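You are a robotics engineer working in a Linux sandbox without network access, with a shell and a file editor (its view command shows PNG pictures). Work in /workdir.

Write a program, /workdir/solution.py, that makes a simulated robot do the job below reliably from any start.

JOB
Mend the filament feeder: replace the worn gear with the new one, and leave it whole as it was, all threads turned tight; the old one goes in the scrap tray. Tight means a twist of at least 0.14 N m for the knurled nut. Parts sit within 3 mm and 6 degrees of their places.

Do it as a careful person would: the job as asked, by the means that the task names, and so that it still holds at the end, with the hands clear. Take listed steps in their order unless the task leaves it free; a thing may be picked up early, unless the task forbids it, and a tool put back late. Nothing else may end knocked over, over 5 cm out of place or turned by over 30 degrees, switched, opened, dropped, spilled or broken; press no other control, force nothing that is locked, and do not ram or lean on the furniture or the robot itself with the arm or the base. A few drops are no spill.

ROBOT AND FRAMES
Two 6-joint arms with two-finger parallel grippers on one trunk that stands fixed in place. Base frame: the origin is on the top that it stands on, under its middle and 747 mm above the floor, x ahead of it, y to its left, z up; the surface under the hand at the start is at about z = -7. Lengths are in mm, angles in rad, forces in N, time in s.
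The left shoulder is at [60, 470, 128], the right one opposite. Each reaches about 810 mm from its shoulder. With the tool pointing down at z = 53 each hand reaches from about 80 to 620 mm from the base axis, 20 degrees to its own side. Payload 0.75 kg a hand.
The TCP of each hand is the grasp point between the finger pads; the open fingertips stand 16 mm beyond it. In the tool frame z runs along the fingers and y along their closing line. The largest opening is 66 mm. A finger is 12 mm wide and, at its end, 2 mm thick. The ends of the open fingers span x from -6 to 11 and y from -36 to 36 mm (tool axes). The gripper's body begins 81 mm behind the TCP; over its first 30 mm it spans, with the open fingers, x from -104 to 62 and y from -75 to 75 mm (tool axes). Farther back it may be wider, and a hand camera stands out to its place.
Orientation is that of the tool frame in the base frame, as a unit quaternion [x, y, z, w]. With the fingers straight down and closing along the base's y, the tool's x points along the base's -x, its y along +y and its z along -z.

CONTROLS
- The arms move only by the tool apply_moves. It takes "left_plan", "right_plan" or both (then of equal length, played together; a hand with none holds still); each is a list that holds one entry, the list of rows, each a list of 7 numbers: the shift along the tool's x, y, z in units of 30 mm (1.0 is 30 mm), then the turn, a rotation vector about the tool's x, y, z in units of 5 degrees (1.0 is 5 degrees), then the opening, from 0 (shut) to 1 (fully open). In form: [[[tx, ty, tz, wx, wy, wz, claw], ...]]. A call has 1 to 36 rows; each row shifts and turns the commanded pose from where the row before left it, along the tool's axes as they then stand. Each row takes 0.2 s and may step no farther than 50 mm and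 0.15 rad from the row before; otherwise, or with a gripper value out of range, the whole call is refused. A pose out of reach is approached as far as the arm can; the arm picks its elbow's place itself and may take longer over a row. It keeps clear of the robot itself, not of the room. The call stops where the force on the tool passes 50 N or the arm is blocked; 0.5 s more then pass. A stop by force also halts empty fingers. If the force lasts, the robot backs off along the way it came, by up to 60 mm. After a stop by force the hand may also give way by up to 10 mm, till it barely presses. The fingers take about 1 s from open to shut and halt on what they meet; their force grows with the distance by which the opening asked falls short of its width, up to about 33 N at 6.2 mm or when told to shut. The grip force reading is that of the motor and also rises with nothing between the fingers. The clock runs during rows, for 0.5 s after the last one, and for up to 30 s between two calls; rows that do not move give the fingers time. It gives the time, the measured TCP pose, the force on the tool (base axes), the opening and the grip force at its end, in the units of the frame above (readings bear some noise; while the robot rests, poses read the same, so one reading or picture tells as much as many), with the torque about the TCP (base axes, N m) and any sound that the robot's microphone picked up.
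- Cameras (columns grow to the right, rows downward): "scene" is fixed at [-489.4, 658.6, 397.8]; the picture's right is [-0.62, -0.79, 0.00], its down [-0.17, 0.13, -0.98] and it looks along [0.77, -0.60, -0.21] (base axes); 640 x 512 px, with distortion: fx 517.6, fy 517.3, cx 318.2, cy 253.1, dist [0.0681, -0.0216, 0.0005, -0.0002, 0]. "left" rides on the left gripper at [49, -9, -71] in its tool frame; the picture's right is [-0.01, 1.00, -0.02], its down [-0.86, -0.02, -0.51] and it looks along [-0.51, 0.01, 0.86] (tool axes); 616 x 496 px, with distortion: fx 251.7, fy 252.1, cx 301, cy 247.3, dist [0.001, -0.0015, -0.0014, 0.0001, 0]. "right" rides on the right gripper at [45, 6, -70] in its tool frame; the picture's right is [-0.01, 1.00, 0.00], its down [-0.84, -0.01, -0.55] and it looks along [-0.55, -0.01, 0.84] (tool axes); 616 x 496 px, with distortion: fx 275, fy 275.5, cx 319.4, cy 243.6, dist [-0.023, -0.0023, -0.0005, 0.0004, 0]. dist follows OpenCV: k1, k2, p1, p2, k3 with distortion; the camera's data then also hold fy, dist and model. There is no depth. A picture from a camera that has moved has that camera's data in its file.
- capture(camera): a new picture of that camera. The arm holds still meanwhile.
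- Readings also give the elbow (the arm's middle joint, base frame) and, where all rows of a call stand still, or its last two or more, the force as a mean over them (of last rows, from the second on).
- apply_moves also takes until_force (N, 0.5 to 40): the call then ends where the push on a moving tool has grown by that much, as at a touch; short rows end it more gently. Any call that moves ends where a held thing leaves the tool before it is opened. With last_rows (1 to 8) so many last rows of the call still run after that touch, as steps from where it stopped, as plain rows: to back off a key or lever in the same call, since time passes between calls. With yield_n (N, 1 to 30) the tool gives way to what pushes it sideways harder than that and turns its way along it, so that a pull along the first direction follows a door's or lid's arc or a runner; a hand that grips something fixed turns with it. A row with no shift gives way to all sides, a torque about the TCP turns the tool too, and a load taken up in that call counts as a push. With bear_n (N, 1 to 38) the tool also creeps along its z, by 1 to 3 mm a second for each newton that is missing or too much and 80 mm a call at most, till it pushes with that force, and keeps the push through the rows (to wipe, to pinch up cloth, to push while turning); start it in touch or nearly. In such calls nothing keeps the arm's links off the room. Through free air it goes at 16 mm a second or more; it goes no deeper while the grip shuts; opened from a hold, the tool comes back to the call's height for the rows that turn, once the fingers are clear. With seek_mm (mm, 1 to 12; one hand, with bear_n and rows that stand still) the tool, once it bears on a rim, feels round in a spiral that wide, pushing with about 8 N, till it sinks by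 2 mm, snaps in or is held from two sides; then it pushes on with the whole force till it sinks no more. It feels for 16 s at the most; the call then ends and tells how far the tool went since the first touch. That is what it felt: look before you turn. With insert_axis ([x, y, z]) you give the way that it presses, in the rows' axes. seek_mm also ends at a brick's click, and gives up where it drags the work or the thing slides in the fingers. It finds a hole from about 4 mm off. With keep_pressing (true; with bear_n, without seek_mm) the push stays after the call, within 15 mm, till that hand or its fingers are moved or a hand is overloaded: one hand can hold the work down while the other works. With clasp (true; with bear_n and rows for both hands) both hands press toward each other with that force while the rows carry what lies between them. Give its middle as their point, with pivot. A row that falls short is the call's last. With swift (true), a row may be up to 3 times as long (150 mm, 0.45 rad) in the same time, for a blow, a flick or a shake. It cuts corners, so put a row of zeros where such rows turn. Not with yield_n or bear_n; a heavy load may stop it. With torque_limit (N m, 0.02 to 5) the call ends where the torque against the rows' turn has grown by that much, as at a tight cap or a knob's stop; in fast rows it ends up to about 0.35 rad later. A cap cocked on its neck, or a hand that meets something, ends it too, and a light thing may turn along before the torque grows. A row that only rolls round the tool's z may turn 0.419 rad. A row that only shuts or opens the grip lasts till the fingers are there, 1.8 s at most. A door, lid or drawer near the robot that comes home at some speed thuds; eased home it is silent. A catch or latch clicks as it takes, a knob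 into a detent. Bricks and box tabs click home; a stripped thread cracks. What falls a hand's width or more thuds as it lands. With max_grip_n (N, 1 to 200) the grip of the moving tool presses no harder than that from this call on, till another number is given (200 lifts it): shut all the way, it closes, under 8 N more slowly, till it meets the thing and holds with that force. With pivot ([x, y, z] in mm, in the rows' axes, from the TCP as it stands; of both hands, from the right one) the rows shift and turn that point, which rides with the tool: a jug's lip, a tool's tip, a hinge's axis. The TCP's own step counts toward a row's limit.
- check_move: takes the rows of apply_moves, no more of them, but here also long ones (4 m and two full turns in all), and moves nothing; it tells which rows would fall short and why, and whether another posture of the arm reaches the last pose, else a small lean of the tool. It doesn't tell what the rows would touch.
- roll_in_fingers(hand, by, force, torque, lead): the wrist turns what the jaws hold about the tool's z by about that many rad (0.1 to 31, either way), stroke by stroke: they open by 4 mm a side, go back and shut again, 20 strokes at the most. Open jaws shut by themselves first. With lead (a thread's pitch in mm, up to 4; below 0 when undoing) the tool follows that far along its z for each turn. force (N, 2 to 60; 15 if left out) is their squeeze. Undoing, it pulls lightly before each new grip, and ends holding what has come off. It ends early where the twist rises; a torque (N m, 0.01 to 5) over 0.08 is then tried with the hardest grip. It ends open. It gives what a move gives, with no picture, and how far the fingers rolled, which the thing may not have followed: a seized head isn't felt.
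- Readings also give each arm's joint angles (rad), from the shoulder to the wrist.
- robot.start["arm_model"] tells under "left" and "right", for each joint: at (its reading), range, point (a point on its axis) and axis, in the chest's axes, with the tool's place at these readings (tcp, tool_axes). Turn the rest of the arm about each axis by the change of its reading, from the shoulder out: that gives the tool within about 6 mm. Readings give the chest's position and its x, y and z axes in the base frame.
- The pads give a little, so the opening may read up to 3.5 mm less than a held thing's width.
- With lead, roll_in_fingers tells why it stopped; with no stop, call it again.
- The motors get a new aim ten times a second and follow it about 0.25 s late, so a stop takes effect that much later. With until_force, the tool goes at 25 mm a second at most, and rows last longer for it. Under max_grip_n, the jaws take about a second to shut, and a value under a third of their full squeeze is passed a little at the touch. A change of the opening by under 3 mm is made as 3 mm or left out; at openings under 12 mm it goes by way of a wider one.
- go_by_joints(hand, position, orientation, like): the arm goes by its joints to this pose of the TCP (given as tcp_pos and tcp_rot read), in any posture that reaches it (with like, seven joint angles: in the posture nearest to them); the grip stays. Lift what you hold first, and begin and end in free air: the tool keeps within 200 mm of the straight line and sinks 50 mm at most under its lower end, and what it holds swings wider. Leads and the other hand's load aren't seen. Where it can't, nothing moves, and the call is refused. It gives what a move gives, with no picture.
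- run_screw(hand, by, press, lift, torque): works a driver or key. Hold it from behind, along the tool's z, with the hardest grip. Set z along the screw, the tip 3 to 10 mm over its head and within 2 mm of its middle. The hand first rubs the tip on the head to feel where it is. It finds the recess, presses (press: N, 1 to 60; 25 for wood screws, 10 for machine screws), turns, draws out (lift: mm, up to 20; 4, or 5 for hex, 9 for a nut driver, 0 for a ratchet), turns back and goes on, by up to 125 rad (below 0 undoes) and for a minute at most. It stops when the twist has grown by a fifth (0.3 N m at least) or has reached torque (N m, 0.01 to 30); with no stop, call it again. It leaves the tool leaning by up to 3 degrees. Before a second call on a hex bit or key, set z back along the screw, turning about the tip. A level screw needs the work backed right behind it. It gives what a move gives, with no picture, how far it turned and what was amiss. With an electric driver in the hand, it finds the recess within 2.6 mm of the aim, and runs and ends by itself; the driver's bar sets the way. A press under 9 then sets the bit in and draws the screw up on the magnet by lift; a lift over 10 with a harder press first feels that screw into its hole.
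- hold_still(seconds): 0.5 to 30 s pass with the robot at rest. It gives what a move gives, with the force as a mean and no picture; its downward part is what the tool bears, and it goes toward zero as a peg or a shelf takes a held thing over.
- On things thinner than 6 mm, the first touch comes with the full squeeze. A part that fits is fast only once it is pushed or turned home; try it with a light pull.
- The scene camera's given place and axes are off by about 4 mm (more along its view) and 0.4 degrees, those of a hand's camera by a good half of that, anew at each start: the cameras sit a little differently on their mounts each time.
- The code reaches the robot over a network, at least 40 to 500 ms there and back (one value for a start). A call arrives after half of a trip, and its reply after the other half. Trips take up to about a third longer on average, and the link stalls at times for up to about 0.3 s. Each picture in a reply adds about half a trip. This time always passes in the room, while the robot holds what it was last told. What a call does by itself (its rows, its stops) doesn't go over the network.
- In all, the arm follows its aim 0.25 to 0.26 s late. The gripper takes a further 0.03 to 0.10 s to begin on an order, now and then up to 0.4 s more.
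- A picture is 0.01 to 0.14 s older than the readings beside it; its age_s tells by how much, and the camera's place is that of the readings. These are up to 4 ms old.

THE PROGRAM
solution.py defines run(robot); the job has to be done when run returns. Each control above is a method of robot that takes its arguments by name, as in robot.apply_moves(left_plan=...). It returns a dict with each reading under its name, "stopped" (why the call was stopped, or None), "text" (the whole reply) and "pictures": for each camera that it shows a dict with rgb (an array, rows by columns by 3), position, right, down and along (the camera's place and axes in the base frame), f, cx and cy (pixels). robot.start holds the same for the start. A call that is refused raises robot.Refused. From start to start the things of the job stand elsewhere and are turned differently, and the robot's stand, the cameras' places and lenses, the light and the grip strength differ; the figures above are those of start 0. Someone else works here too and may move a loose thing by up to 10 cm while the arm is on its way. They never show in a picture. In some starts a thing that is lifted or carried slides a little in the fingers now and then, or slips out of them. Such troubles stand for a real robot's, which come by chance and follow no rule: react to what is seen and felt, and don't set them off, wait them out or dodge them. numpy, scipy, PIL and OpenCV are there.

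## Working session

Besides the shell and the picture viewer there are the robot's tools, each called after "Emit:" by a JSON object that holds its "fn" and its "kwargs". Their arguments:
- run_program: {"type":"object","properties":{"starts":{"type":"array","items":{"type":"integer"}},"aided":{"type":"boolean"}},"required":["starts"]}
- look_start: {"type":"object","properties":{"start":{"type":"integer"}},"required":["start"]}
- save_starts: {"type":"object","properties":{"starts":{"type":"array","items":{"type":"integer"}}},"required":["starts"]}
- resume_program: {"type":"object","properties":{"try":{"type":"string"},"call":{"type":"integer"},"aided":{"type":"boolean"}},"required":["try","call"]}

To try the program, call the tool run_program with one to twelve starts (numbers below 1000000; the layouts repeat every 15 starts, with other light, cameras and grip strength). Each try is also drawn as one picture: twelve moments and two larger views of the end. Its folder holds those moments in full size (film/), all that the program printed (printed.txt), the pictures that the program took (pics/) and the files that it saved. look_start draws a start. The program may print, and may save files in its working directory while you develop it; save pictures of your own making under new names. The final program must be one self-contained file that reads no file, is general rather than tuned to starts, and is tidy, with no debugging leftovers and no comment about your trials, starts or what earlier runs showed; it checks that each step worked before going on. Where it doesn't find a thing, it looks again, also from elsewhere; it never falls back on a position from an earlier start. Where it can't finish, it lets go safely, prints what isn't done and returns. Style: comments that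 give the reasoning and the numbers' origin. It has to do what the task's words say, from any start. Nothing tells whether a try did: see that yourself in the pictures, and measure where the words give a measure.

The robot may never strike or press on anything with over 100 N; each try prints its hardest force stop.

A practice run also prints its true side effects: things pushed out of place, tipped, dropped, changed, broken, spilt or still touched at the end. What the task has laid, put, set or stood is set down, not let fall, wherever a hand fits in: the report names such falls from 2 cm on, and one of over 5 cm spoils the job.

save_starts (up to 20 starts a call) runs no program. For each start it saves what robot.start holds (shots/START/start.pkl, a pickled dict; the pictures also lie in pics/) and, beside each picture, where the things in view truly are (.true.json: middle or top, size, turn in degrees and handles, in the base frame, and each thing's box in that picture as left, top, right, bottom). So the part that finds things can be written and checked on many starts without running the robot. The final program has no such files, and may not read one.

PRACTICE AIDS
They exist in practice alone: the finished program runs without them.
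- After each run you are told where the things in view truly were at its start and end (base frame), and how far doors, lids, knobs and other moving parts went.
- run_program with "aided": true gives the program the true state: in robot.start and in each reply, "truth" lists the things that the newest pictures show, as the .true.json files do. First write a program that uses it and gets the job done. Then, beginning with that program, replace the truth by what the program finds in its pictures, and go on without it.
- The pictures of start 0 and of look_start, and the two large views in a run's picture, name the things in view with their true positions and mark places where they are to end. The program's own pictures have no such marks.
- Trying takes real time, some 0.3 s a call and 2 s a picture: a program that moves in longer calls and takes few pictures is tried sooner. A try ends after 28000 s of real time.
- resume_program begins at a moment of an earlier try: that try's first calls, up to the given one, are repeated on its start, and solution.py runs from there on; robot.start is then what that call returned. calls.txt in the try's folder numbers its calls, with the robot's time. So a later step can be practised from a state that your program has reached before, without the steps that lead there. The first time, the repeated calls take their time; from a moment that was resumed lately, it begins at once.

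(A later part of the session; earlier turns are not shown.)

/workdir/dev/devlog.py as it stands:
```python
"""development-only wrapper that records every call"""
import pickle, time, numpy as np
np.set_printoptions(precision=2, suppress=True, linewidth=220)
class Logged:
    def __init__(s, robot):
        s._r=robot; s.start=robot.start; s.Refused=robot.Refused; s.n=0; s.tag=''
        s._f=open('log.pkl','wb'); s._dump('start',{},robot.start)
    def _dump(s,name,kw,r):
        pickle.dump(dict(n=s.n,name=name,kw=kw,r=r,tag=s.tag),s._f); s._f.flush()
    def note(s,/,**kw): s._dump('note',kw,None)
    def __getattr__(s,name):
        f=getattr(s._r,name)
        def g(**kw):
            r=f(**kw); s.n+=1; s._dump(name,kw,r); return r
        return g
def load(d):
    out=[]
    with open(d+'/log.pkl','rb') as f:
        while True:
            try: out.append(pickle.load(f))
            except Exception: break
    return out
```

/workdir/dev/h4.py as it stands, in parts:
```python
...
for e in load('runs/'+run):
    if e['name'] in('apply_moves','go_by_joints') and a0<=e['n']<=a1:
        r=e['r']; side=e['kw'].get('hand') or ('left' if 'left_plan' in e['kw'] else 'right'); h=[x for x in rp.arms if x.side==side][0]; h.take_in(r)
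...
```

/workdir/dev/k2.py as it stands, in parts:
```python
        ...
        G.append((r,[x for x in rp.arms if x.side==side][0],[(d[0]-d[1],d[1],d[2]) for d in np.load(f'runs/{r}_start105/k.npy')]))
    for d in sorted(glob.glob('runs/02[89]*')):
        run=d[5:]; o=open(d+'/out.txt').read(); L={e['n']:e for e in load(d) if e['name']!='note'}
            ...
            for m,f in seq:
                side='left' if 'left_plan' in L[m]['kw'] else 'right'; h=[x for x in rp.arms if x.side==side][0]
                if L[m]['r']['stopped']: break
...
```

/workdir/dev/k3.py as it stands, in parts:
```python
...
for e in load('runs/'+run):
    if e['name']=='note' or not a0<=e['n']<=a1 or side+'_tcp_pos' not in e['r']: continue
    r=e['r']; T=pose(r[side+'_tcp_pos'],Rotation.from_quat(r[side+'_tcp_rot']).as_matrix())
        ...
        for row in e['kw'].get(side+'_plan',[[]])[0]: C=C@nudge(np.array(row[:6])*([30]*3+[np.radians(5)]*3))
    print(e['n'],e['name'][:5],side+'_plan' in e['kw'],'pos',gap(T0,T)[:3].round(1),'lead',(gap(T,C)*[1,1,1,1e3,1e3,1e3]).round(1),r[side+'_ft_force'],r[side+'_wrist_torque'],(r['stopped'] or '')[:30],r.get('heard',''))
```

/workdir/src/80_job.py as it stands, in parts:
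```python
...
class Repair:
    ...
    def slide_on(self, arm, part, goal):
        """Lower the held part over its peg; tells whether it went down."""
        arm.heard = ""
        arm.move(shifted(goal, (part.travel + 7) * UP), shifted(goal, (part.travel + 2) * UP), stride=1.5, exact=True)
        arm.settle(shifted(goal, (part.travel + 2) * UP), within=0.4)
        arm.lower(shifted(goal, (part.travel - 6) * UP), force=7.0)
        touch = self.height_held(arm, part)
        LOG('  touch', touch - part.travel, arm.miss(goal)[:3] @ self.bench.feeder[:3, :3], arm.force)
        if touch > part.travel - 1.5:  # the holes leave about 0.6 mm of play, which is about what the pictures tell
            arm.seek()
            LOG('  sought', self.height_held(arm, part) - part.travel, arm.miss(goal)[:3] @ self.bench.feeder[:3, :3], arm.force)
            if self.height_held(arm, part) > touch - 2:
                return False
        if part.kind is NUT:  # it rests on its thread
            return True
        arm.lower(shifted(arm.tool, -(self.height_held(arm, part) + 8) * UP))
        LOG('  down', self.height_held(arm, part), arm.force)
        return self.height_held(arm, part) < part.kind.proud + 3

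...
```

```bash
cd /workdir && export OMP_NUM_THREADS=1; python - <<'E'
import sys,glob; sys.path.insert(0,'dev')
from devlog import *
for d in sorted(glob.glob('runs/02[89]*')):
    L=[e for e in load(d) if e['name']=='apply_moves']
    for p,e,n in zip(L,L[1:],L[2:]):
        if 'seek_mm' in e['kw']:
            s='left' if 'left_plan' in e['kw'] else 'right'; r=e['r']
            ex={k:v for k,v in r.items() if not k.startswith(('left','right','chest')) and k not in('time','text','pictures','truth','stopped')}
            print(d[5:],e['n'],round(r['time']-p['r']['time']),np.subtract(r[s+'_tcp_pos'],p['r'][s+'_tcp_pos']),r[s+'_ft_force'],'|',(r['stopped'] or '')[27:150],'|',str(ex)[:200])
E
```

```text
028_start0 345 23 [ -1.8   0.4 -42.1] [3.2, -16.0, 9.3] |  | {'the left tool went since the first touch': [-0.1, 1.2, -0.5]}
028_start10 333 8 [  0.6   1.7 -42.9] [0.3, -6.9, 5.9] | ): it sank and bears again, or is held from two sides; the commanded pose is now the measured one | {'the left tool went since the first touch': [0.6, 2.5, -42.6], 'stopped in row 5 (left hand)': 'it sank and bears again, or is held from two sides; the commanded pose is now the measured one'}
028_start14 524 9 [ 0.9  0.  -4.2] [1.0, 6.5, 6.3] | d): it sank and bears again, or is held from two sides; the commanded pose is now the measured one | {'the right tool went since the first touch': [0.8, -0.6, -4.1], 'stopped in row 5 (right hand)': 'it sank and bears again, or is held from two sides; the commanded pose is now the measured one'}
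028_start2 470 12 [-0.9 -2.5 -4.9] [2.4, 2.6, 2.2] | d): it sank and bears again, or is held from two sides; the commanded pose is now the measured one | {'the right tool went since the first touch': [-1.1, -2.6, -4.7], 'stopped in row 5 (right hand)': 'it sank and bears again, or is held from two sides; the commanded pose is now the measured one'}
028_start2 716 12 [-1.3 -0.9 -4.9] [-0.7, -0.2, -1.0] | d): it sank and bears again, or is held from two sides; the commanded pose is now the measured one | {'the right tool went since the first touch': [-1.5, -2.9, -4.4], 'stopped in row 5 (right hand)': 'it sank and bears again, or is held from two sides; the commanded pose is now the measured one'}
028_start2 1138 6 [-2.  -0.5 -9. ] [-0.5, -0.2, 4.9] | d): it sank and bears again, or is held from two sides; the commanded pose is now the measured one | {'the right tool went since the first touch': [-2.0, -0.4, -9.0], 'stopped in row 5 (right hand)': 'it sank and bears again, or is held from two sides; the commanded pose is now the measured one'}
028_start4 560 18 [ 0.   2.6 -2.3] [-1.8, -13.5, 10.7] |  | {'the right tool went since the first touch': [-0.3, 0.9, -0.6]}
028_start4 571 18 [ 0.5  1.4 -0.7] [2.3, 8.7, 5.9] |  | {'the right tool went since the first touch': [-0.1, -1.0, -0.6]}
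028_start4 583 18 [-0.7  0.  -0.5] [-1.1, -6.6, 6.9] |  | {'the right tool went since the first touch': [-1.1, -0.9, -0.2]}
028_start4 601 18 [ 0.  -2.  -2.3] [2.2, 13.6, 8.7] |  | {'the right tool went since the first touch': [-0.7, -2.4, -0.5]}
029_start100 506 18 [ 1.3  2.6 -5. ] [-0.3, 10.7, 6.1] |  | {'the left tool went since the first touch': [0.8, 2.3, -0.7]}
029_start101 517 10 [-0.1  1.4 -5.4] [0.2, -1.3, 3.7] | ): it sank and bears again, or is held from two sides; the commanded pose is now the measured one | {'the left tool went since the first touch': [-0.4, 1.2, -4.6], 'stopped in row 5 (left hand)': 'it sank and bears again, or is held from two sides; the commanded pose is now the measured one'}
029_start103 596 18 [ 0.5 -0.2 -3.3] [0.7, -1.2, 10.9] |  | {'the right tool went since the first touch': [0.3, 0.3, -0.5]}
029_start104 430 14 [ 2.8  6.1 -5. ] [2.6, 1.3, 3.2] |  | {'the left tool went since the first touch': [3.1, 8.4, -0.5]}
029_start107 547 18 [ 1.2  2.4 -4.3] [-7.3, 5.1, 2.8] |  | {'the left tool went since the first touch': [0.8, 1.6, -0.7]}
029_start107 690 18 [ 2.4  0.7 -4. ] [-11.6, 17.4, 10.4] |  | {'the left tool went since the first touch': [1.9, 1.2, -0.8]}
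029_start109 460 18 [-1.8  6.4 -4.6] [3.2, 11.3, 11.1] |  | {'the left tool went since the first touch': [-0.9, 6.4, -1.1]}
```

```bash
cd /workdir && wc -l src/*.py && cat src/40_arm.py
```

```text
   84 src/10_geom.py
  102 src/20_shapes.py
  174 src/30_vision.py
   69 src/35_models.py
  325 src/40_arm.py
   30 src/45_calibration.py
  307 src/50_bench.py
   82 src/60_survey.py
  137 src/70_grasps.py
  540 src/80_job.py
 1850 total
# ---------------------------------------------------------------------------
# An arm: its kinematics, and moves that allow for the friction in its joints.
# ---------------------------------------------------------------------------

class Trouble(Exception):
    """A step that did not work and that its own retries could not put right."""


class Slip(Exception):
    """What the fingers held has left them."""


JOINTS = [0, 1, 3, 4, 5, 6]  # the third of the seven readings belongs to no joint
# A joint stays put until its aim leads it by about this much (half the measured width of its hysteresis loop).
PLAY = np.array([1.5, 11.5, 5.0, 2.0, 2.0, 1.0]) / 1000
SAG = np.array([0, 5, -2, 0, 5, 0]) / 1000  # where the joints come to rest, beyond their command
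STIFFNESS = np.array([43, 265, 227, 10, 37, 10.4]) * 1000  # N mm for each rad of lead, measured by pressing on the table
HAND = 200.0  # from the wrist to the TCP
REACH = 588.0  # from the shoulder to the wrist; the arm is straight, and hard to steer, at 606
MAX_ROWS = 36
LOST = 10.0  # the doubt about the aim after a stop: (5 mrad)^2, in units of what one move tells, (1.5 mrad)^2
TIPS = pose([0, 0, TIP])


class Arm:
    def __init__(self, robot, side):
        self.robot, self.side = robot, side
        model, chest = robot.start["arm_model"][side], np.array(robot.start["chest position"])
        self.zero = np.array(model["at"])[JOINTS]
        self.limits = np.array(model["range"])[JOINTS]
        self.pivots = np.array(model["point"])[JOINTS] + chest
        self.axes = np.array(model["axis"])[JOINTS]
        self.axes /= norm(self.axes, axis=1, keepdims=True)
        self.tool_at_zero = pose(model["tcp"] + chest, Rotation.from_matrix(np.transpose(model["tool_axes"])).as_matrix())
        self.sense = np.sign(self.axes[0, 2])  # the left arm counts its waist and rolls the other way
        self.shoulder = self.pivots[1]
        self.own = np.sign(self.shoulder[1])  # the sign of y on this arm's side
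        self.offsets = np.zeros(6)  # true minus read joint angles, found by calibration
        self.claw, self.held_width, self.heard, self.parked = FULL_OPENING, None, "", False
        self.take_in(robot.start)
        # Rows are steps from the last command. The aim is where that would take the joints if nothing held them.
        self.aim = self.joints.copy()
        self.doubt = np.full(6, LOST)
        self.given_mount = inverse(self.chain(self.joints)[0]) @ camera_pose(robot.start["pictures"][side])
        self.mount = self.given_mount

    def chain(self, joints):
        """The tool's pose and its Jacobian."""
        frame, axes, pivots = np.eye(4), [], []
        for axis, pivot, angle in zip(self.axes, self.pivots, joints - self.zero):
            axes.append(frame[:3, :3] @ axis)
            pivots.append(apply(frame, pivot))
            rotation = turn(axis * angle)
            frame = frame @ pose(pivot - rotation @ pivot, rotation)
        tool = frame @ self.tool_at_zero
        return tool, np.vstack([np.cross(axes, tool[:3, 3] - pivots).T, np.transpose(axes)])

    def azimuth(self, place):
        return np.arctan2(place[1] - self.shoulder[1], place[0] - self.shoulder[0])

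    def stretch(self, frame):
        return norm(apply(frame, [0, 0, -HAND]) - self.shoulder)

    def solve(self, goal, near=None):
        """The readings at which the tool truly has this pose, or None if it is out of reach."""
        if near is None:
            out = self.azimuth(goal[:3, 3])
            lean = np.arctan2(goal[:3, 2] @ heading(out), -goal[2, 2])
            righted = turn(np.cross(UP, heading(out)) * lean) @ goal[:3, :3]
            near = np.array([self.sense * out, 0.3, 1.5 + 0.5 * lean, 0, 1.3 - 1.5 * lean,
                             self.sense * wrap(out - yaw_of(righted))])
        joints = near + self.offsets
        lever = np.array([1, 1, 1, HAND, HAND, HAND])
        for _ in range(40):
            tool, jacobian = self.chain(joints)
            miss, jacobian = gap(tool, goal) * lever, jacobian * lever[:, None]
            if np.abs(miss).max() < 0.01:
                joints = joints - self.offsets
                inside = (joints > self.limits[:, 0] + 0.1) & (joints < self.limits[:, 1] - 0.05)
                return joints if inside.all() else None
            step = np.linalg.solve(jacobian.T @ jacobian + np.eye(6), jacobian.T @ miss)
            joints = joints + step * min(1, 0.4 / np.abs(step).max())
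        return None

    def solve_leaning(self, frame, near):
        """The same for this place, with the fingers swung outward as far as it takes to reach it."""
        axis = np.cross(heading(self.azimuth(frame[:3, 3])), UP)
        for lean in np.arange(0, 0.9, 0.01):
            leaning = pose(frame[:3, 3], turn(axis * lean) @ frame[:3, :3])
            joints = self.solve(leaning, near) if self.stretch(leaning) < REACH else None
            if joints is not None:
                return joints
        raise Trouble(f"the {self.side} arm can't reach {np.round(frame[:3, 3])}")

    def take_in(self, reply):
        """Keep a reply's readings. The angles are rounded to 1 mrad; the TCP reading refines them."""
        self.reply = reply
        joints = np.array(reply[self.side + "_joint angles"])[JOINTS]
        tool, jacobian = self.chain(joints)
        read = pose(reply[self.side + "_tcp_pos"], Rotation.from_quat(reply[self.side + "_tcp_rot"]).as_matrix())
        trust = 1 / np.array([0.1, 0.1, 0.1, 0.001, 0.001, 0.001])
        jacobian = jacobian * trust[:, None]
        self.joints = joints + np.linalg.solve(jacobian.T @ jacobian + np.eye(6) / 0.0004 ** 2,
                                               jacobian.T @ (gap(tool, read) * trust))
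        self.opening = reply[self.side + "_opening"]
        self.force = np.array(reply[self.side + "_ft_force"])
        self.twist = -read[:3, 2] @ reply[self.side + "_wrist_torque"]

    @property
    def tool(self):
        return self.chain(self.joints + self.offsets)[0]

    @property
    def heard_snap(self):
        """A push fit snaps as it goes home, and pops as it comes off."""
        return self.heard.rfind("snap") > self.heard.rfind("pop")

    def line(self, start, goal, stride):
        """Poses from start to goal: straight, or in an arc if that would pass close by the trunk.

        The hand turns the way that keeps its wrist off the end stop."""
        ends = [self.azimuth(f[:3, 3]) + wrap(yaw_of(f) - self.azimuth(f[:3, 3])) for f in (start, goal)]
        spin = ends[1] - ends[0]
        lean = turn_of(start[:3, :3].T @ turn([0, 0, -spin]) @ goal[:3, :3])
        count = int(np.ceil(max(norm(goal[:3, 3] - start[:3, 3]) / stride, (abs(spin) + norm(lean)) / 0.11, 1)))
        places = np.linspace(start[:3, 3], goal[:3, 3], count + 1)
        x, y = (places[:, :2] - POLE).T
        radius, angle = np.hypot(x, y), np.arctan2(y, x)
        if radius.min() < min(radius[0], radius[-1], 190) - 5:
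            radius, angle = np.linspace(radius[0], radius[-1], count + 1), np.linspace(angle[0], angle[-1], count + 1)
            places[:, :2] = POLE + np.transpose(radius * [np.cos(angle), np.sin(angle)])
        return [pose(place, turn([0, 0, t * spin]) @ start[:3, :3] @ turn(t * lean))
                for place, t in zip(places, np.linspace(0, 1, count + 1))][1:]

    def plan(self, goals, stride):
        path, start = [self.joints], self.tool
        for goal in goals:
            for frame in self.line(start, goal, stride):
                path.append(self.solve_leaning(frame, path[-1]))
            start = goal
        return path

    def rows_for(self, aims):
        frames = [self.chain(self.aim)[0]]
        for before, aim in zip([self.aim] + aims, aims):
            step = gap(frames[-1], self.chain(aim)[0])
            count = 1 + int(max(norm(step[:3]) / 45, norm(step[3:]) / 0.135))  # a row may take 50 mm and 0.15 rad
            frames += [self.chain(joints)[0] for joints in np.linspace(before, aim, count + 1)[1:]]
        return [self.row(step_of(inverse(a) @ b)) for a, b in zip(frames, frames[1:])]

    def row(self, step=(0, 0, 0, 0, 0, 0)):
        units = [30.0] * 3 + [np.radians(5)] * 3
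        return [float(v) for v in np.divide(step, units)] + [float(self.claw / FULL_OPENING)]

    def play(self, rows, **options):
        """Run rows; tells whether all of them were carried out as given."""
        self.parked = False
        for first in range(0, len(rows), MAX_ROWS):
            reply = self.robot.apply_moves(**{self.side + "_plan": [rows[first:first + MAX_ROWS]]}, **options)
            self.take_in(reply)
            self.heard += str(reply.get("heard", ""))
            cut_short = reply["stopped"] or any("approached as far" in key for key in reply)
            LOG_PLAY(self, reply)
            if cut_short:
                self.aim, self.doubt = self.joints + SAG, np.full(6, LOST)  # a stop takes the command back to the tool
            if self.held_width and self.opening < self.held_width - 5:
                self.held_width = None
                raise Slip
            if cut_short:
                return False
        return True

    def move(self, *goals, stride=30.0, exact=False, blockable=False, **options):
        """Go through the goals, stride mm a row; tells whether no stop cut that short.

        An exact move aims each joint ahead by its play, the way that it has to go."""
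        path = self.plan(goals, stride)
        lead, aims, rest = self.aim - self.joints, [], self.joints
        for joints in path[1:]:
            moving = np.abs(joints - rest) > 0.0006
            lead, rest = np.where(moving, np.sign(joints - rest) * PLAY, lead), np.where(moving, joints, rest)
            aims.append(joints + lead.clip(-PLAY, PLAY) * exact)
        if not self.aim_at(*aims, **options):
            return False
        if not blockable or abs(self.miss(goals[-1])[2]) < 2:
            self.learn_aim(path[0], slowly=exact)
        return True

    def learn_aim(self, before, slowly=True, shaken=False):
        """Correct the aim after a move in free air, by a Kalman filter for each joint.

        A joint that slid slowly along trails by its whole play, a shaken one by nothing, and any other by little more."""
        moved, lead = self.joints - before, self.aim - self.joints
        self.doubt = self.doubt + 5 * norm(moved[:5]) + 0.2
        gain = (slowly & (np.abs(moved) > 0.0015) | shaken) * self.doubt / (self.doubt + 1)
        lead += gain * (np.where(shaken, 0, np.sign(moved) * PLAY) - lead)
        self.aim, self.doubt = self.joints + lead.clip(-PLAY - 0.003, PLAY + 0.003), self.doubt * (1 - gain)

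    def swing_to(self, joints):
        """Go by the joints, where a straight line would take the wrist through its dead point."""
        tool, self.parked = self.chain(joints)[0], False
        self.take_in(self.robot.go_by_joints(hand=self.side, position=tool[:3, 3].tolist(), like=np.insert(joints, 2, 0).tolist(),
                                             orientation=Rotation.from_matrix(tool[:3, :3]).as_quat().tolist()))
        self.aim, self.doubt = self.joints + (joints + SAG - self.joints).clip(-PLAY, PLAY), np.full(6, LOST)
        LOG('  swung', self.joints, joints, self.reply['stopped'])

    def rise(self, by, stride=5.0, **options):
        self.move(shifted(self.tool, by * UP), stride=stride, exact=True, **options)

    def lower(self, goal, force=9.0):
        """Go down to the goal, or until something is in the way; gives the height that is left.

        The joints' friction alone can stop a move, so a stop counts only if a second go gets no farther."""
        if self.tool[2, 3] - goal[2, 3] > 26:
            self.move(shifted(goal, 18 * UP), stride=5.0, exact=True, until_force=force + 3)
        for _ in range(6):
            before = self.tool[2, 3]
            if self.move(goal, stride=2.0, exact=True, blockable=True, until_force=force) or before - self.tool[2, 3] < 1.5:
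                break
        return self.tool[2, 3] - goal[2, 3]

    def lead_for(self, force):
        """How far the aim has to lead for the fingertips to press with this force, friction included."""
        tool, jacobian = self.chain(self.joints + self.offsets)
        lead = jacobian.T @ np.r_[force, np.cross(tool[:3, 2] * TIP, force)] / STIFFNESS
        return lead + (3 * lead).clip(-PLAY, PLAY)

    def press(self, force):
        """Press or pull on something fixed. A command that just lay beyond it would also drag it sideways."""
        self.aim_at(*np.linspace(self.aim, self.joints + self.lead_for(force), 5)[1:])

    def aim_at(self, *aims, **options):
        rows, self.aim = self.rows_for(list(aims)), aims[-1]
        return self.play(rows, **options)

    def relax(self):
        """Aim each joint at the middle of its play: the arm then neither presses nor creeps when it is shaken."""
        self.aim_at(self.joints)

    def miss(self, goal):
        return gap(self.tool @ TIPS, goal @ TIPS)

    def trim(self, miss):
        """Take out a small sideways miss with the wrist alone. A dying wiggle frees it from its friction."""
        tool, jacobian = self.chain(self.joints + self.offsets)
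        sideways = jacobian[:2, 3:] + np.cross(jacobian[3:, 3:].T, tool[:3, 2] * TIP).T[:2]
        step = np.linalg.solve(np.vstack([sideways, jacobian[5, 3:]]), miss[[0, 1, 5]])
        before, shaken = self.joints, np.array([0, 0, 0, 1, 1, 0], bool)
        self.aim_at(*(before + np.r_[0, 0, 0, step] + shaken * mrad / 1000 for mrad in (7, -6, 5, -4, 3, 0)))
        self.learn_aim(before, shaken=shaken)

    def settle(self, goal, within=0.5, height=1.2):
        """Correct until the fingertips are at the goal, sideways and in height; the bounds widen as the tries go on.

        The big joints move in jerks of about a millimetre, so the last 3.5 mm are left to the wrist."""
        trimmed, unloaded = False, self.force[2]
        for slack in np.linspace(1, 2, 12):
            miss = self.miss(goal)
            held_up = miss[2] < 0 and self.force[2] > unloaded + 12
            if not held_up and (norm(miss[:2]) > 3.5 or abs(miss[2]) > height * slack or norm(miss[3:]) > 0.03 * slack):
                self.move(goal, stride=0.7, exact=True)
                trimmed = False
            elif trimmed and norm(miss[:2]) < within * slack or norm(miss[:2]) > 8:
                break
            else:
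                self.trim(miss)
                trimmed = True
        LOG('    settle', round((slack - 1) * 11), self.miss(goal)[:3])

    @property
    def wrist(self):
        return self.sense * self.joints[5]

    def roll_to(self, wrist, stride=0.41, **options):
        """Turn the last joint alone; a positive turn tightens."""
        by = wrist - self.wrist
        count = int(abs(by) / stride) + 1
        self.aim = self.aim + np.r_[0, 0, 0, 0, 0, self.sense * by]
        return self.play([self.row([0, 0, 0, 0, 0, by / count])] * count, **options)

    def inch_round(self):
        """Tighten by a small step; gives the twist as read, which includes the joint's own friction."""
        self.roll_to(self.wrist + 0.04)
        return self.twist

    def set_claw(self, opening):
        self.claw, self.held_width = min(opening, FULL_OPENING), None
        self.play([self.row()] * 2)

    def grip(self, width):
        """Shut the fingers; tells whether they hold something of this width. The pads give by up to 3.5 mm."""
        self.set_claw(0)
        if width - 4.5 < self.opening < width + 2.5:
            self.held_width = self.opening
        return self.held_width is not None

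    def seek(self):
        """Feel round for a hole, pressing straight down whichever way the hand leans."""
        if self.play([self.row()] * 5, bear_n=6, seek_mm=3, insert_axis=[float(v) for v in -self.tool[2, :3]]):
            self.aim = self.joints + self.lead_for(-8 * UP)  # it found none, and still presses
            self.relax()

    def view_of(self, picture, joints, opening):
        tool = self.chain(joints + self.offsets)[0]
        view = View(picture, tool @ self.mount)
        view.hidden = view.outline(fingers(round(opening), 75), tool)
        return view

    def shoot(self):
        return self.robot.capture(camera=self.side)["pictures"][self.side], self.joints, self.opening

    def look(self):
        return self.view_of(*self.shoot())

    def find_mount(self, pictures):
        """The camera's given place is some 2.5 mm off; the open fingers in its pictures tell the true one."""
        tool, shape = fingers_down([0, 0, 0], 0), fingers(FULL_OPENING, 40)
        views = [View(picture, tool @ self.given_mount) for picture in pictures]
        guess = pose(np.median([search(view, shape, tool, 8)[0][:3, 3] for view in views], 0), tool[:3, :3])
        found, support = fit_pose(views, shape, guess, [4, 4, 4, 0.004, 0.004, 0.004], FAR)
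        if support < 0.4:
            raise Trouble(f"the {self.side} camera does not show the fingers clearly")
        self.mount = inverse(found) @ views[0].camera
```

```bash
cd /workdir && sed -n 1,420p src/80_job.py
```

```text
# ---------------------------------------------------------------------------
# The repair.
# ---------------------------------------------------------------------------

SEAT, SCRAP, ASIDE = "on the feeder", "in the scrap tray", "aside"
STROKE = 2.7  # the wrist turns this far either way; its stops are at 3.05
TIGHT = 0.14  # N m, as the job asks
TWIST_ERROR = 0.02  # of a mean of three readings, once the wrist's friction is taken off


class Repair:
    def __init__(self, robot):
        self.arms = [Arm(robot, side) for side in ("left", "right")]
        self.bench = Bench()
        self.grip = None  # the held part's pose in the tool frame

    def steps(self):
        """The steps in the order of the feeder's leaflet."""
        bench, step = self.bench, functools.partial
        yield "find the feeder, the trays and the new gear", self.survey
        yield "pull the knob off", step(self.carry, bench.knob, ASIDE)
        for nut in bench.nuts:
            yield f"undo the {nut.name}", step(self.carry, nut, ASIDE)
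        yield "lift the cover off", step(self.carry, bench.cover, ASIDE)
        yield "put the worn gear in the scrap tray", step(self.carry, bench.worn, SCRAP)
        yield "fit the new gear", step(self.carry, bench.new, SEAT)
        yield "put the cover back", step(self.carry, bench.cover, SEAT)
        for nut in bench.nuts:
            yield f"screw the {nut.name} on tight", step(self.fasten, nut)
        yield "press the knob back on", self.fit_knob
        yield "check the work", self.check

    def survey(self):
        self.arms = survey(self.arms, self.bench)
        self.hunt(self.bench.new)

    def check(self):
        bench = self.bench
        unseen = [bench.cover, *bench.nuts, bench.knob]  # the cover hides the gear
        for view in self.looks_at(bench.feeder[:3, 3], 170, None):
            if bench.refit(view) is not None:
                unseen = [part for part in unseen if bench.height_on_peg(view, part) is None]
            if not unseen:
                break
        if not self.is_in_scrap_tray(bench.worn):
            self.hunt(bench.worn)
            self.carry(bench.worn, SCRAP)
        if unseen:
            raise Trouble(f"the {unseen[0].name} is not seen on the feeder")

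    @property
    def arm_at_work(self):
        return next(arm for arm in self.arms if not arm.parked)

    def other(self, arm):
        return self.arms[self.arms[0] is arm]

    def travel(self, arm, goal):
        """Go up, across above the feeder's height, and down to the goal; tells whether the hand got there."""
        park(self.other(arm))
        clear = self.bench.table + 101 * self.bench.size + TIP + 27  # a held gear hangs 12 mm below the fingertips
        for _ in range(3):
            miss = gap(arm.tool, goal)
            if norm(miss[:2]) > 8 or norm(miss[3:]) > 0.1:
                if arm.tool[2, 3] < clear - 5:
                    arm.rise(clear - arm.tool[2, 3], stride=12.0)
                if not arm.move(shifted(goal, UP * max(clear - goal[2, 3], 0)), stride=16.0 if arm.held_width else 30.0):
                    continue
            return arm.lower(goal) < 8
        return False

    def let_go(self, arm):
        """Open the fingers, once whatever they hold rests on something."""
        if arm.held_width:
            arm.lower(shifted(arm.tool, (self.bench.table + TIP - arm.tool[2, 3]) * UP))
            arm.relax()
        if arm.claw == 0 and not arm.parked:
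            arm.set_claw(arm.opening + 12)

    # Finding parts.

    def find(self, view, part, sure=False):
        """The part's pose as this view shows it, or None. If sure, other views have just shown that it is still there."""
        bench = self.bench
        if part.pose is not None:
            return part.pose if bench.locate(view, part, 12) or sure else None
        bench.refit(view)
        height = bench.height_on_peg(view, part)
        return shifted(bench.seat_of(part), (height or 0) * UP) if height is not None or sure else None

    def looks_at(self, place, distance, part):
        for arm, tool in plan_looks(self.arms, self.bench, place, distance, part):
            arm.claw = FULL_OPENING
            self.travel(arm, tool)
            yield arm.look()

    def is_there(self, part):
        """Look closely, from several sides, whether the part is where it is thought to be."""
        bench = self.bench
        if part.pose is not None:
            return bench.identify(list(self.looks_at(part.pose[:3, 3], 70, part)), part)
        for view in self.looks_at(bench.feeder[:3, 3], 220, part):  # the feeder itself may have been moved
            if bench.refit(view, part, reach=110) is not None:
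                break
        return any(bench.refit(view, part) is not None and bench.height_on_peg(view, part) is not None
                   for view in self.looks_at(bench.seat_of(part)[:3, 3], 70, part))

    def hunt(self, part):
        """Find a part that was moved or has fallen. Looks from high up give guesses, and close ones check them."""
        bench = self.bench
        last, rejected = bench.place_of(part)[:3, 3], []
        LOG('HUNT', part.name, last)
        part.pose = upright(last)
        # Things are moved by up to 100 mm, but a fallen part may roll anywhere.
        for middle, reach in ((last, 120), (last, 250), ((300, 250), 250), ((300, -250), 250), ((0, 250), 200), ((0, -250), 200)):
            for view in self.looks_at([*middle[:2], bench.table], 130 + reach / 2, part):
                place = bench.guess_place(view, part, middle, reach, rejected)
                if place is not None:
                    part.pose = upright(place)
                    if self.is_there(part):
                        return
                    rejected.append(place)
        raise Trouble(f"the {part.name} is nowhere to be seen")

    def is_in_scrap_tray(self, part):
        """Find the tray afresh from high up, and the part in it."""
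        bench = self.bench
        for view in self.looks_at(bench.scrap_tray.frame[:3, 3], 200, part):
            if bench.refit_scrap_tray(view) and bench.locate(view, part, 8):
                return bench.scrap_tray.depth(part.pose[:3, 3]) > 8
        return False

    # Moving parts.

    def carry(self, part, where):
        """Take a part somewhere, starting afresh whenever it isn't where it was, or slips."""
        bench, failed, sure = self.bench, [], False
        for _ in range(14):
            LOG('=== carry', part.name, where, part.tilt)
            plan, leg = self.next_leg(part, where, failed)
            try:
                if self.take(part, plan.start, sure) and self.deliver(part, plan, leg):
                    if leg is where:
                        return
                    continue
                failed.append(plan.start)
            except Slip:
                self.note_slip(part, plan.start.arm)
            sure = self.is_there(part)
            if not sure:
                self.hunt(part)
            if where is ASIDE and bench.place_of(part)[2, 3] < bench.table + 8:
                return
        raise Trouble(f"the {part.name} could not be put {where}")

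    def next_leg(self, part, where, failed):
        """A plan and where it leads. A part may first have to be stood up, or set where the other hand can take over."""
        bench = self.bench
        plan_for = functools.partial(plan_carry, self.arms, bench, part, failed)
        if where is SCRAP:
            plan = plan_for(bench.scrap_spots())
        elif where is SEAT and not part.tilt:
            plan = plan_for([(bench.seat_of(part), 0)], to_seat=True)
        else:
            plan, where = plan_for(bench.free_spots(part, self.arms), tipping=where is SEAT), ASIDE
        if plan is None:
            plan, where = plan_for(bench.free_spots(part, self.arms, shared=not part.tilt)), ASIDE
        if plan is None:
            raise Trouble(f"no hand can get at the {part.name}")
        return plan, where

    def note_slip(self, part, arm):
        """The first guess is that it fell straight down, be that onto its peg or onto the table."""
        LOG('SLIP', part.name, arm.tool[:3, 3])
        place = (arm.tool @ self.grip)[:2, 3]
        over_peg = norm(place - self.bench.seat_of(part)[:2, 3]) < 25
        part.pose, part.tilt = None if over_peg else upright([*place, self.bench.table]), 0
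        arm.set_claw(part.width + 8)  # the fingers may have shut on the peg

    def deliver(self, part, plan, where):
        if plan.end.pitch != plan.start.pitch:  # describe it as it will stand once the hand leans the other way
            tool, tilt = plan.start.arm.tool, max(part.tilt - 90, 0)
            frame = upright((tool @ self.grip)[:3, 3], yaw_of(tool) + np.pi * (plan.start.pitch < 0))
            self.grip, part.tilt = inverse(tool) @ frame @ part.rests[part.tilt] @ inverse(part.rests[tilt]), tilt
        return self.put_on(part, plan.end) if where is SEAT else self.put_down(part, plan, where)

    def take(self, part, grasp, sure):
        """Grip a part and lift it clear; tells whether it was there to be gripped."""
        arm, seated, width = grasp.arm, part.pose is None, span(part, grasp)
        arm.claw = min(width + (8 if seated else grasp.gap), FULL_OPENING)
        hover = UP * max(22, seated * (part.travel + 5))
        if not self.travel(arm, shifted(hand_on(part, self.bench.place_of(part), grasp), hover)):
            return False
        frame = self.find(arm.look(), part, sure)
        if frame is None:
            return False
        goal = hand_on(part, frame, grasp)
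        if norm(arm.miss(goal)[:2]) > 2:
            arm.settle(shifted(goal, UP * (arm.tool[2, 3] - goal[2, 3] - 2)), within=1.0, height=3.0)
        frame = self.find(arm.look(), part, sure) if arm.lower(goal) < 4 else None
        if frame is None:
            LOG('  not lowered, or not seen', arm.miss(goal)[:3])
            return False
        arm.settle(hand_on(part, frame, grasp), within=0.5 if seated else 1.0)
        if seated and part.kind is NUT:
            self.unscrew(arm, part)
        elif not self.close_on(arm, frame, width):
            arm.set_claw(max(width, arm.opening) + 8)
            return False
        elif seated:
            self.pull_off(arm, part)
        if seated:
            part.pose = frame
            arm.rise(part.travel + 4, stride=4.0)
        return True

    def close_on(self, arm, frame, width):
        gripped = arm.grip(width)
        self.grip = inverse(arm.tool) @ frame
        self.grip[1, 3] = 0  # the fingers centre it
        LOG('  grip', gripped, arm.opening, self.grip[:3, 3])
        return gripped

    def see_grip(self, arm, view, part):
        """Measure how the part sits in the fingers, where it may have slid or swung."""
        pinch = arm.tool @ PINCH
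        starts = [arm.tool @ self.grip, search(view, part.shape, arm.tool @ self.grip, 8)[0]]
        best = 0.31
        for start, tilt in itertools.product(starts, (0.01, 0.2)):
            held = inverse(pinch) @ start
            step, support = fit(lambda x: [(view, part.shape, pinch @ nudge(x) @ held)], [3, 1, 2, 0.01, tilt, 0.02], NEAR * 2)
            if support > best + 0.04:  # a freer fit has to be clearly better
                best, self.grip = support, PINCH @ nudge(step) @ held
                LOG('  in hand', part.name, tilt, support, step * [1, 1, 1, 57, 57, 57], self.grip[:3, 3])

    def draw(self, arm, part, forces=(4, 6)):
        """Pull on a gripped part with each force in turn; tells whether it came loose.

        If it stays fast, or the feeder comes along, the hand goes back."""
        start, feeder = arm.tool, self.bench.feeder
        for force in forces:
            arm.press(force * UP)
            LOG('    pull', force, arm.tool[:3, 3] - start[:3, 3], arm.force)
            if 1.2 < arm.tool[2, 3] - start[2, 3] < 4:
                arm.move(shifted(start, 5.5 * UP), stride=1.5, exact=True, blockable=True)
            if arm.tool[2, 3] - start[2, 3] >= 3:
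                break
        risen = arm.tool[2, 3] - start[2, 3]
        LOG('  draw', part.name, risen, arm.force, arm.heard)
        if risen >= 3:
            along = self.bench.refit(arm.look().without(part.shape, arm.tool @ self.grip), part)
            LOG('  along', along)
            if along is not None and along < risen / 2:
                return True
            self.bench.feeder = feeder
            arm.move(start, stride=1.5, exact=True, blockable=True)
        arm.relax()
        return False

    def pull_off(self, arm, part):
        """A push fit can hold up to 20 N, more than the feeder's 12 N weight; the other hand then holds that down."""
        if not self.draw(arm, part, (4, 6, 8, 9)):
            with self.holding_down(self.other(arm)):
                if not self.draw(arm, part, range(10, 30, 2)):
                    raise Trouble(f"the {part.name} does not come off")

    @contextlib.contextmanager
    def holding_down(self, arm):
        """For the time being, this hand presses the feeder on the table with 20 N."""
        at_rest, missed = arm.joints, []
        arm.set_claw(0)
        for _ in range(3):
            hold, descent, (far, _, near, above) = plan_hold(arm, self.other(arm), self.bench, missed)
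            arm.swing_to(descent[0])
            came_down = np.abs(arm.joints - descent[0]).max() < 0.05 and arm.aim_at(*descent[1:])
            try:
                if came_down and self.bear_down(arm, near, above):
                    yield
                    return
            finally:
                if came_down:
                    arm.press(0 * UP)
                    arm.rise(8, stride=3.0)
                    arm.move(far, stride=10.0, exact=True)
                arm.aim_at(*np.linspace(arm.joints, descent[0], 7)[1:])
                arm.swing_to(at_rest)
                park(arm)
            missed.append(hold)
            self.bench.refit(self.other(arm).look())
        raise Trouble("the feeder could not be held down")

    def bear_down(self, arm, near, above):
        """Slant in and press on what lies 8 mm lower; tells whether the fingertips stay on that."""
        if not (arm.move(near, stride=10.0, exact=True) and arm.move(above, stride=3.0, exact=True)):
            return False
        arm.lower(shifted(above, -14 * UP))
        for force in (10, 20, 20):
            arm.press(-force * UP)
            if arm.miss(above)[2] > 15:
                LOG('  hold MISSED', arm.miss(above)[:3])
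                return False
        LOG('  holding', apply(inverse(self.bench.feeder), (arm.tool @ TIPS)[:3, 3]), arm.force)
        return True

    def put_down(self, part, plan, where):
        """Set the held part down as planned, or else on another free spot; tells whether it is seen where it is wanted."""
        bench, arm, target = self.bench, plan.end.arm, plan.target
        if where is SCRAP:  # the tray may have been moved
            spot = inverse(bench.scrap_tray.frame) @ target
            self.travel(arm, shifted(hand_on(part, target, plan.end), 130 * UP))
            target = bench.scrap_tray.frame @ spot if bench.refit_scrap_tray(arm.look()) else None
        if target is None or not self.set_down(part, target, plan.end):
            self.set_aside(part, plan.end)
        return bench.locate(arm.look(), part, 8) and (where is ASIDE or self.is_in_scrap_tray(part))

    def set_down(self, part, target, grasp):
        """Lower the held part by touch. It is let go only if it stopped at the expected height; tells whether it was."""
        arm = grasp.arm
        if self.travel(arm, shifted(hand_on(part, target, grasp), 25 * UP)):
            self.see_grip(arm, arm.look(), part)
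            goal = upright(target[:3, 3], yaw_of(arm.tool @ self.grip)) @ inverse(self.grip)
            height = arm.lower(shifted(goal, -12 * UP), force=7.0) - 12
            LOG('  set down', height, arm.force)
            if height < 5:
                arm.relax()
                held = arm.tool @ self.grip
                part.pose = upright(held[:3, 3], yaw_of(held))
                arm.set_claw(arm.opening + grasp.gap)
                arm.rise(22)
                return True
        self.bench.avoid(target)
        return False

    def set_aside(self, part, grasp):
        for _ in range(4):
            ends = [(cost + extra, target, end) for target, extra in self.bench.free_spots(part, [grasp.arm])
                    for end, cost in grasps_at([grasp.arm], self.bench, part, target, [grasp.pitch]).items()]
            if ends and self.set_down(part, *min(ends, key=lambda end: end[0])[1:]):
                return
        raise Trouble(f"there is no room to set the {part.name} down")

    def put_on(self, part, grasp):
        """Put the held part on its peg; tells whether it is seen to sit there. Failing that, it is set down again."""
        arm, bench = grasp.arm, self.bench
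        if part.kind is NUT:  # the wrist is wound back for a whole stroke
            grasp = grasp._replace(turn=arm.azimuth(bench.seat_of(part)[:3, 3]) + 2.5 - yaw_of(bench.feeder))
        for _ in range(4):
            goal = self.line_up(part, grasp)
            if goal is None:
                break
            if self.slide_on(arm, part, goal):
                if part.kind is NUT:  # a first stroke starts it on its thread
                    arm.press(-2 * UP)
                    arm.roll_to(STROKE)
                arm.relax()
                arm.set_claw(part.width + 8)
                part.pose = None
                arm.rise(max(20, part.travel))
                frame = self.find(arm.look(), part)
                return frame is not None and frame[2, 3] < bench.seat_of(part)[2, 3] + part.kind.proud + 2
            arm.rise(part.travel + 12 - self.height_held(arm, part), stride=3.0)
        self.set_aside(part, grasp)
        return False

    def line_up(self, part, grasp):
        """Bring the held part above its peg. Gives the tool's pose at which it is seated; None if it needs a new grip."""
        arm, bench = grasp.arm, self.bench
        for height in (14, 100, 14):  # from higher up, a feeder that was moved comes into view again
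            self.travel(arm, shifted(hand_on(part, bench.seat_of(part), grasp), (part.travel + height) * UP))
            view = arm.look()
            self.see_grip(arm, view, part)
            held = arm.tool @ self.grip
            if bench.refit(view.without(part.shape, held), reach=height + 10) is not None and height < 20:
                goal = upright(bench.seat_of(part)[:3, 3], yaw_of(bench.feeder if part.kind in (COVER, KNOB) else held))
                goal = goal @ inverse(self.grip)
                lean = norm(gap(arm.tool, goal)[3:5])
                # A nut turns about the wrist's axis, so it has to be gripped on that axis.
                askew = lean > 0.07 or abs(self.grip[0, 3]) > 2 if part.kind is NUT else lean > 0.25
                return None if askew else goal
        return None

    def height_held(self, arm, part):
        return (arm.tool @ self.grip)[2, 3] - self.bench.seat_of(part)[2, 3]

    def slide_on(self, arm, part, goal):
        """Lower the held part over its peg; tells whether it went down."""
        arm.heard = ""
        arm.move(shifted(goal, (part.travel + 7) * UP), shifted(goal, (part.travel + 2) * UP), stride=1.5, exact=True)
        arm.settle(shifted(goal, (part.travel + 2) * UP), within=0.4)
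        arm.lower(shifted(goal, (part.travel - 6) * UP), force=7.0)
        touch = self.height_held(arm, part)
        LOG('  touch', touch - part.travel, arm.miss(goal)[:3] @ self.bench.feeder[:3, :3], arm.force)
        if touch > part.travel - 1.5:  # the holes leave about 0.6 mm of play, which is about what the pictures tell
            arm.seek()
            LOG('  sought', self.height_held(arm, part) - part.travel, arm.miss(goal)[:3] @ self.bench.feeder[:3, :3], arm.force)
            if self.height_held(arm, part) > touch - 2:
                return False
        if part.kind is NUT:  # it rests on its thread
            return True
        arm.lower(shifted(arm.tool, -(self.height_held(arm, part) + 8) * UP))
        LOG('  down', self.height_held(arm, part), arm.force)
        return self.height_held(arm, part) < part.kind.proud + 3

    def fit_knob(self):
        """Pressed in a grip, the knob would slide between the pads, so the shut fingertips push on its top."""
        knob = self.bench.knob
        for _ in range(3):
            self.carry(knob, SEAT)
            arm = self.arm_at_work
            top = apply(self.bench.seat_of(knob), knob.height * UP)
            on_top = shifted(arm.tool, top - apply(arm.tool, TIP_MIDDLE))
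            arm.set_claw(0)
            arm.move(shifted(on_top, 4 * UP), stride=1.5, exact=True)
            arm.settle(shifted(on_top, 4 * UP), within=1.0, height=2.0)
            arm.lower(shifted(on_top, -2 * UP))
            for force in range(8, 41, 4):  # push fits take up to 28 N
                if not arm.heard_snap:
                    arm.press(-force * UP)
                    LOG('  press', force, arm.miss(on_top)[:3], arm.force, arm.heard)
            arm.press(0 * UP)
```

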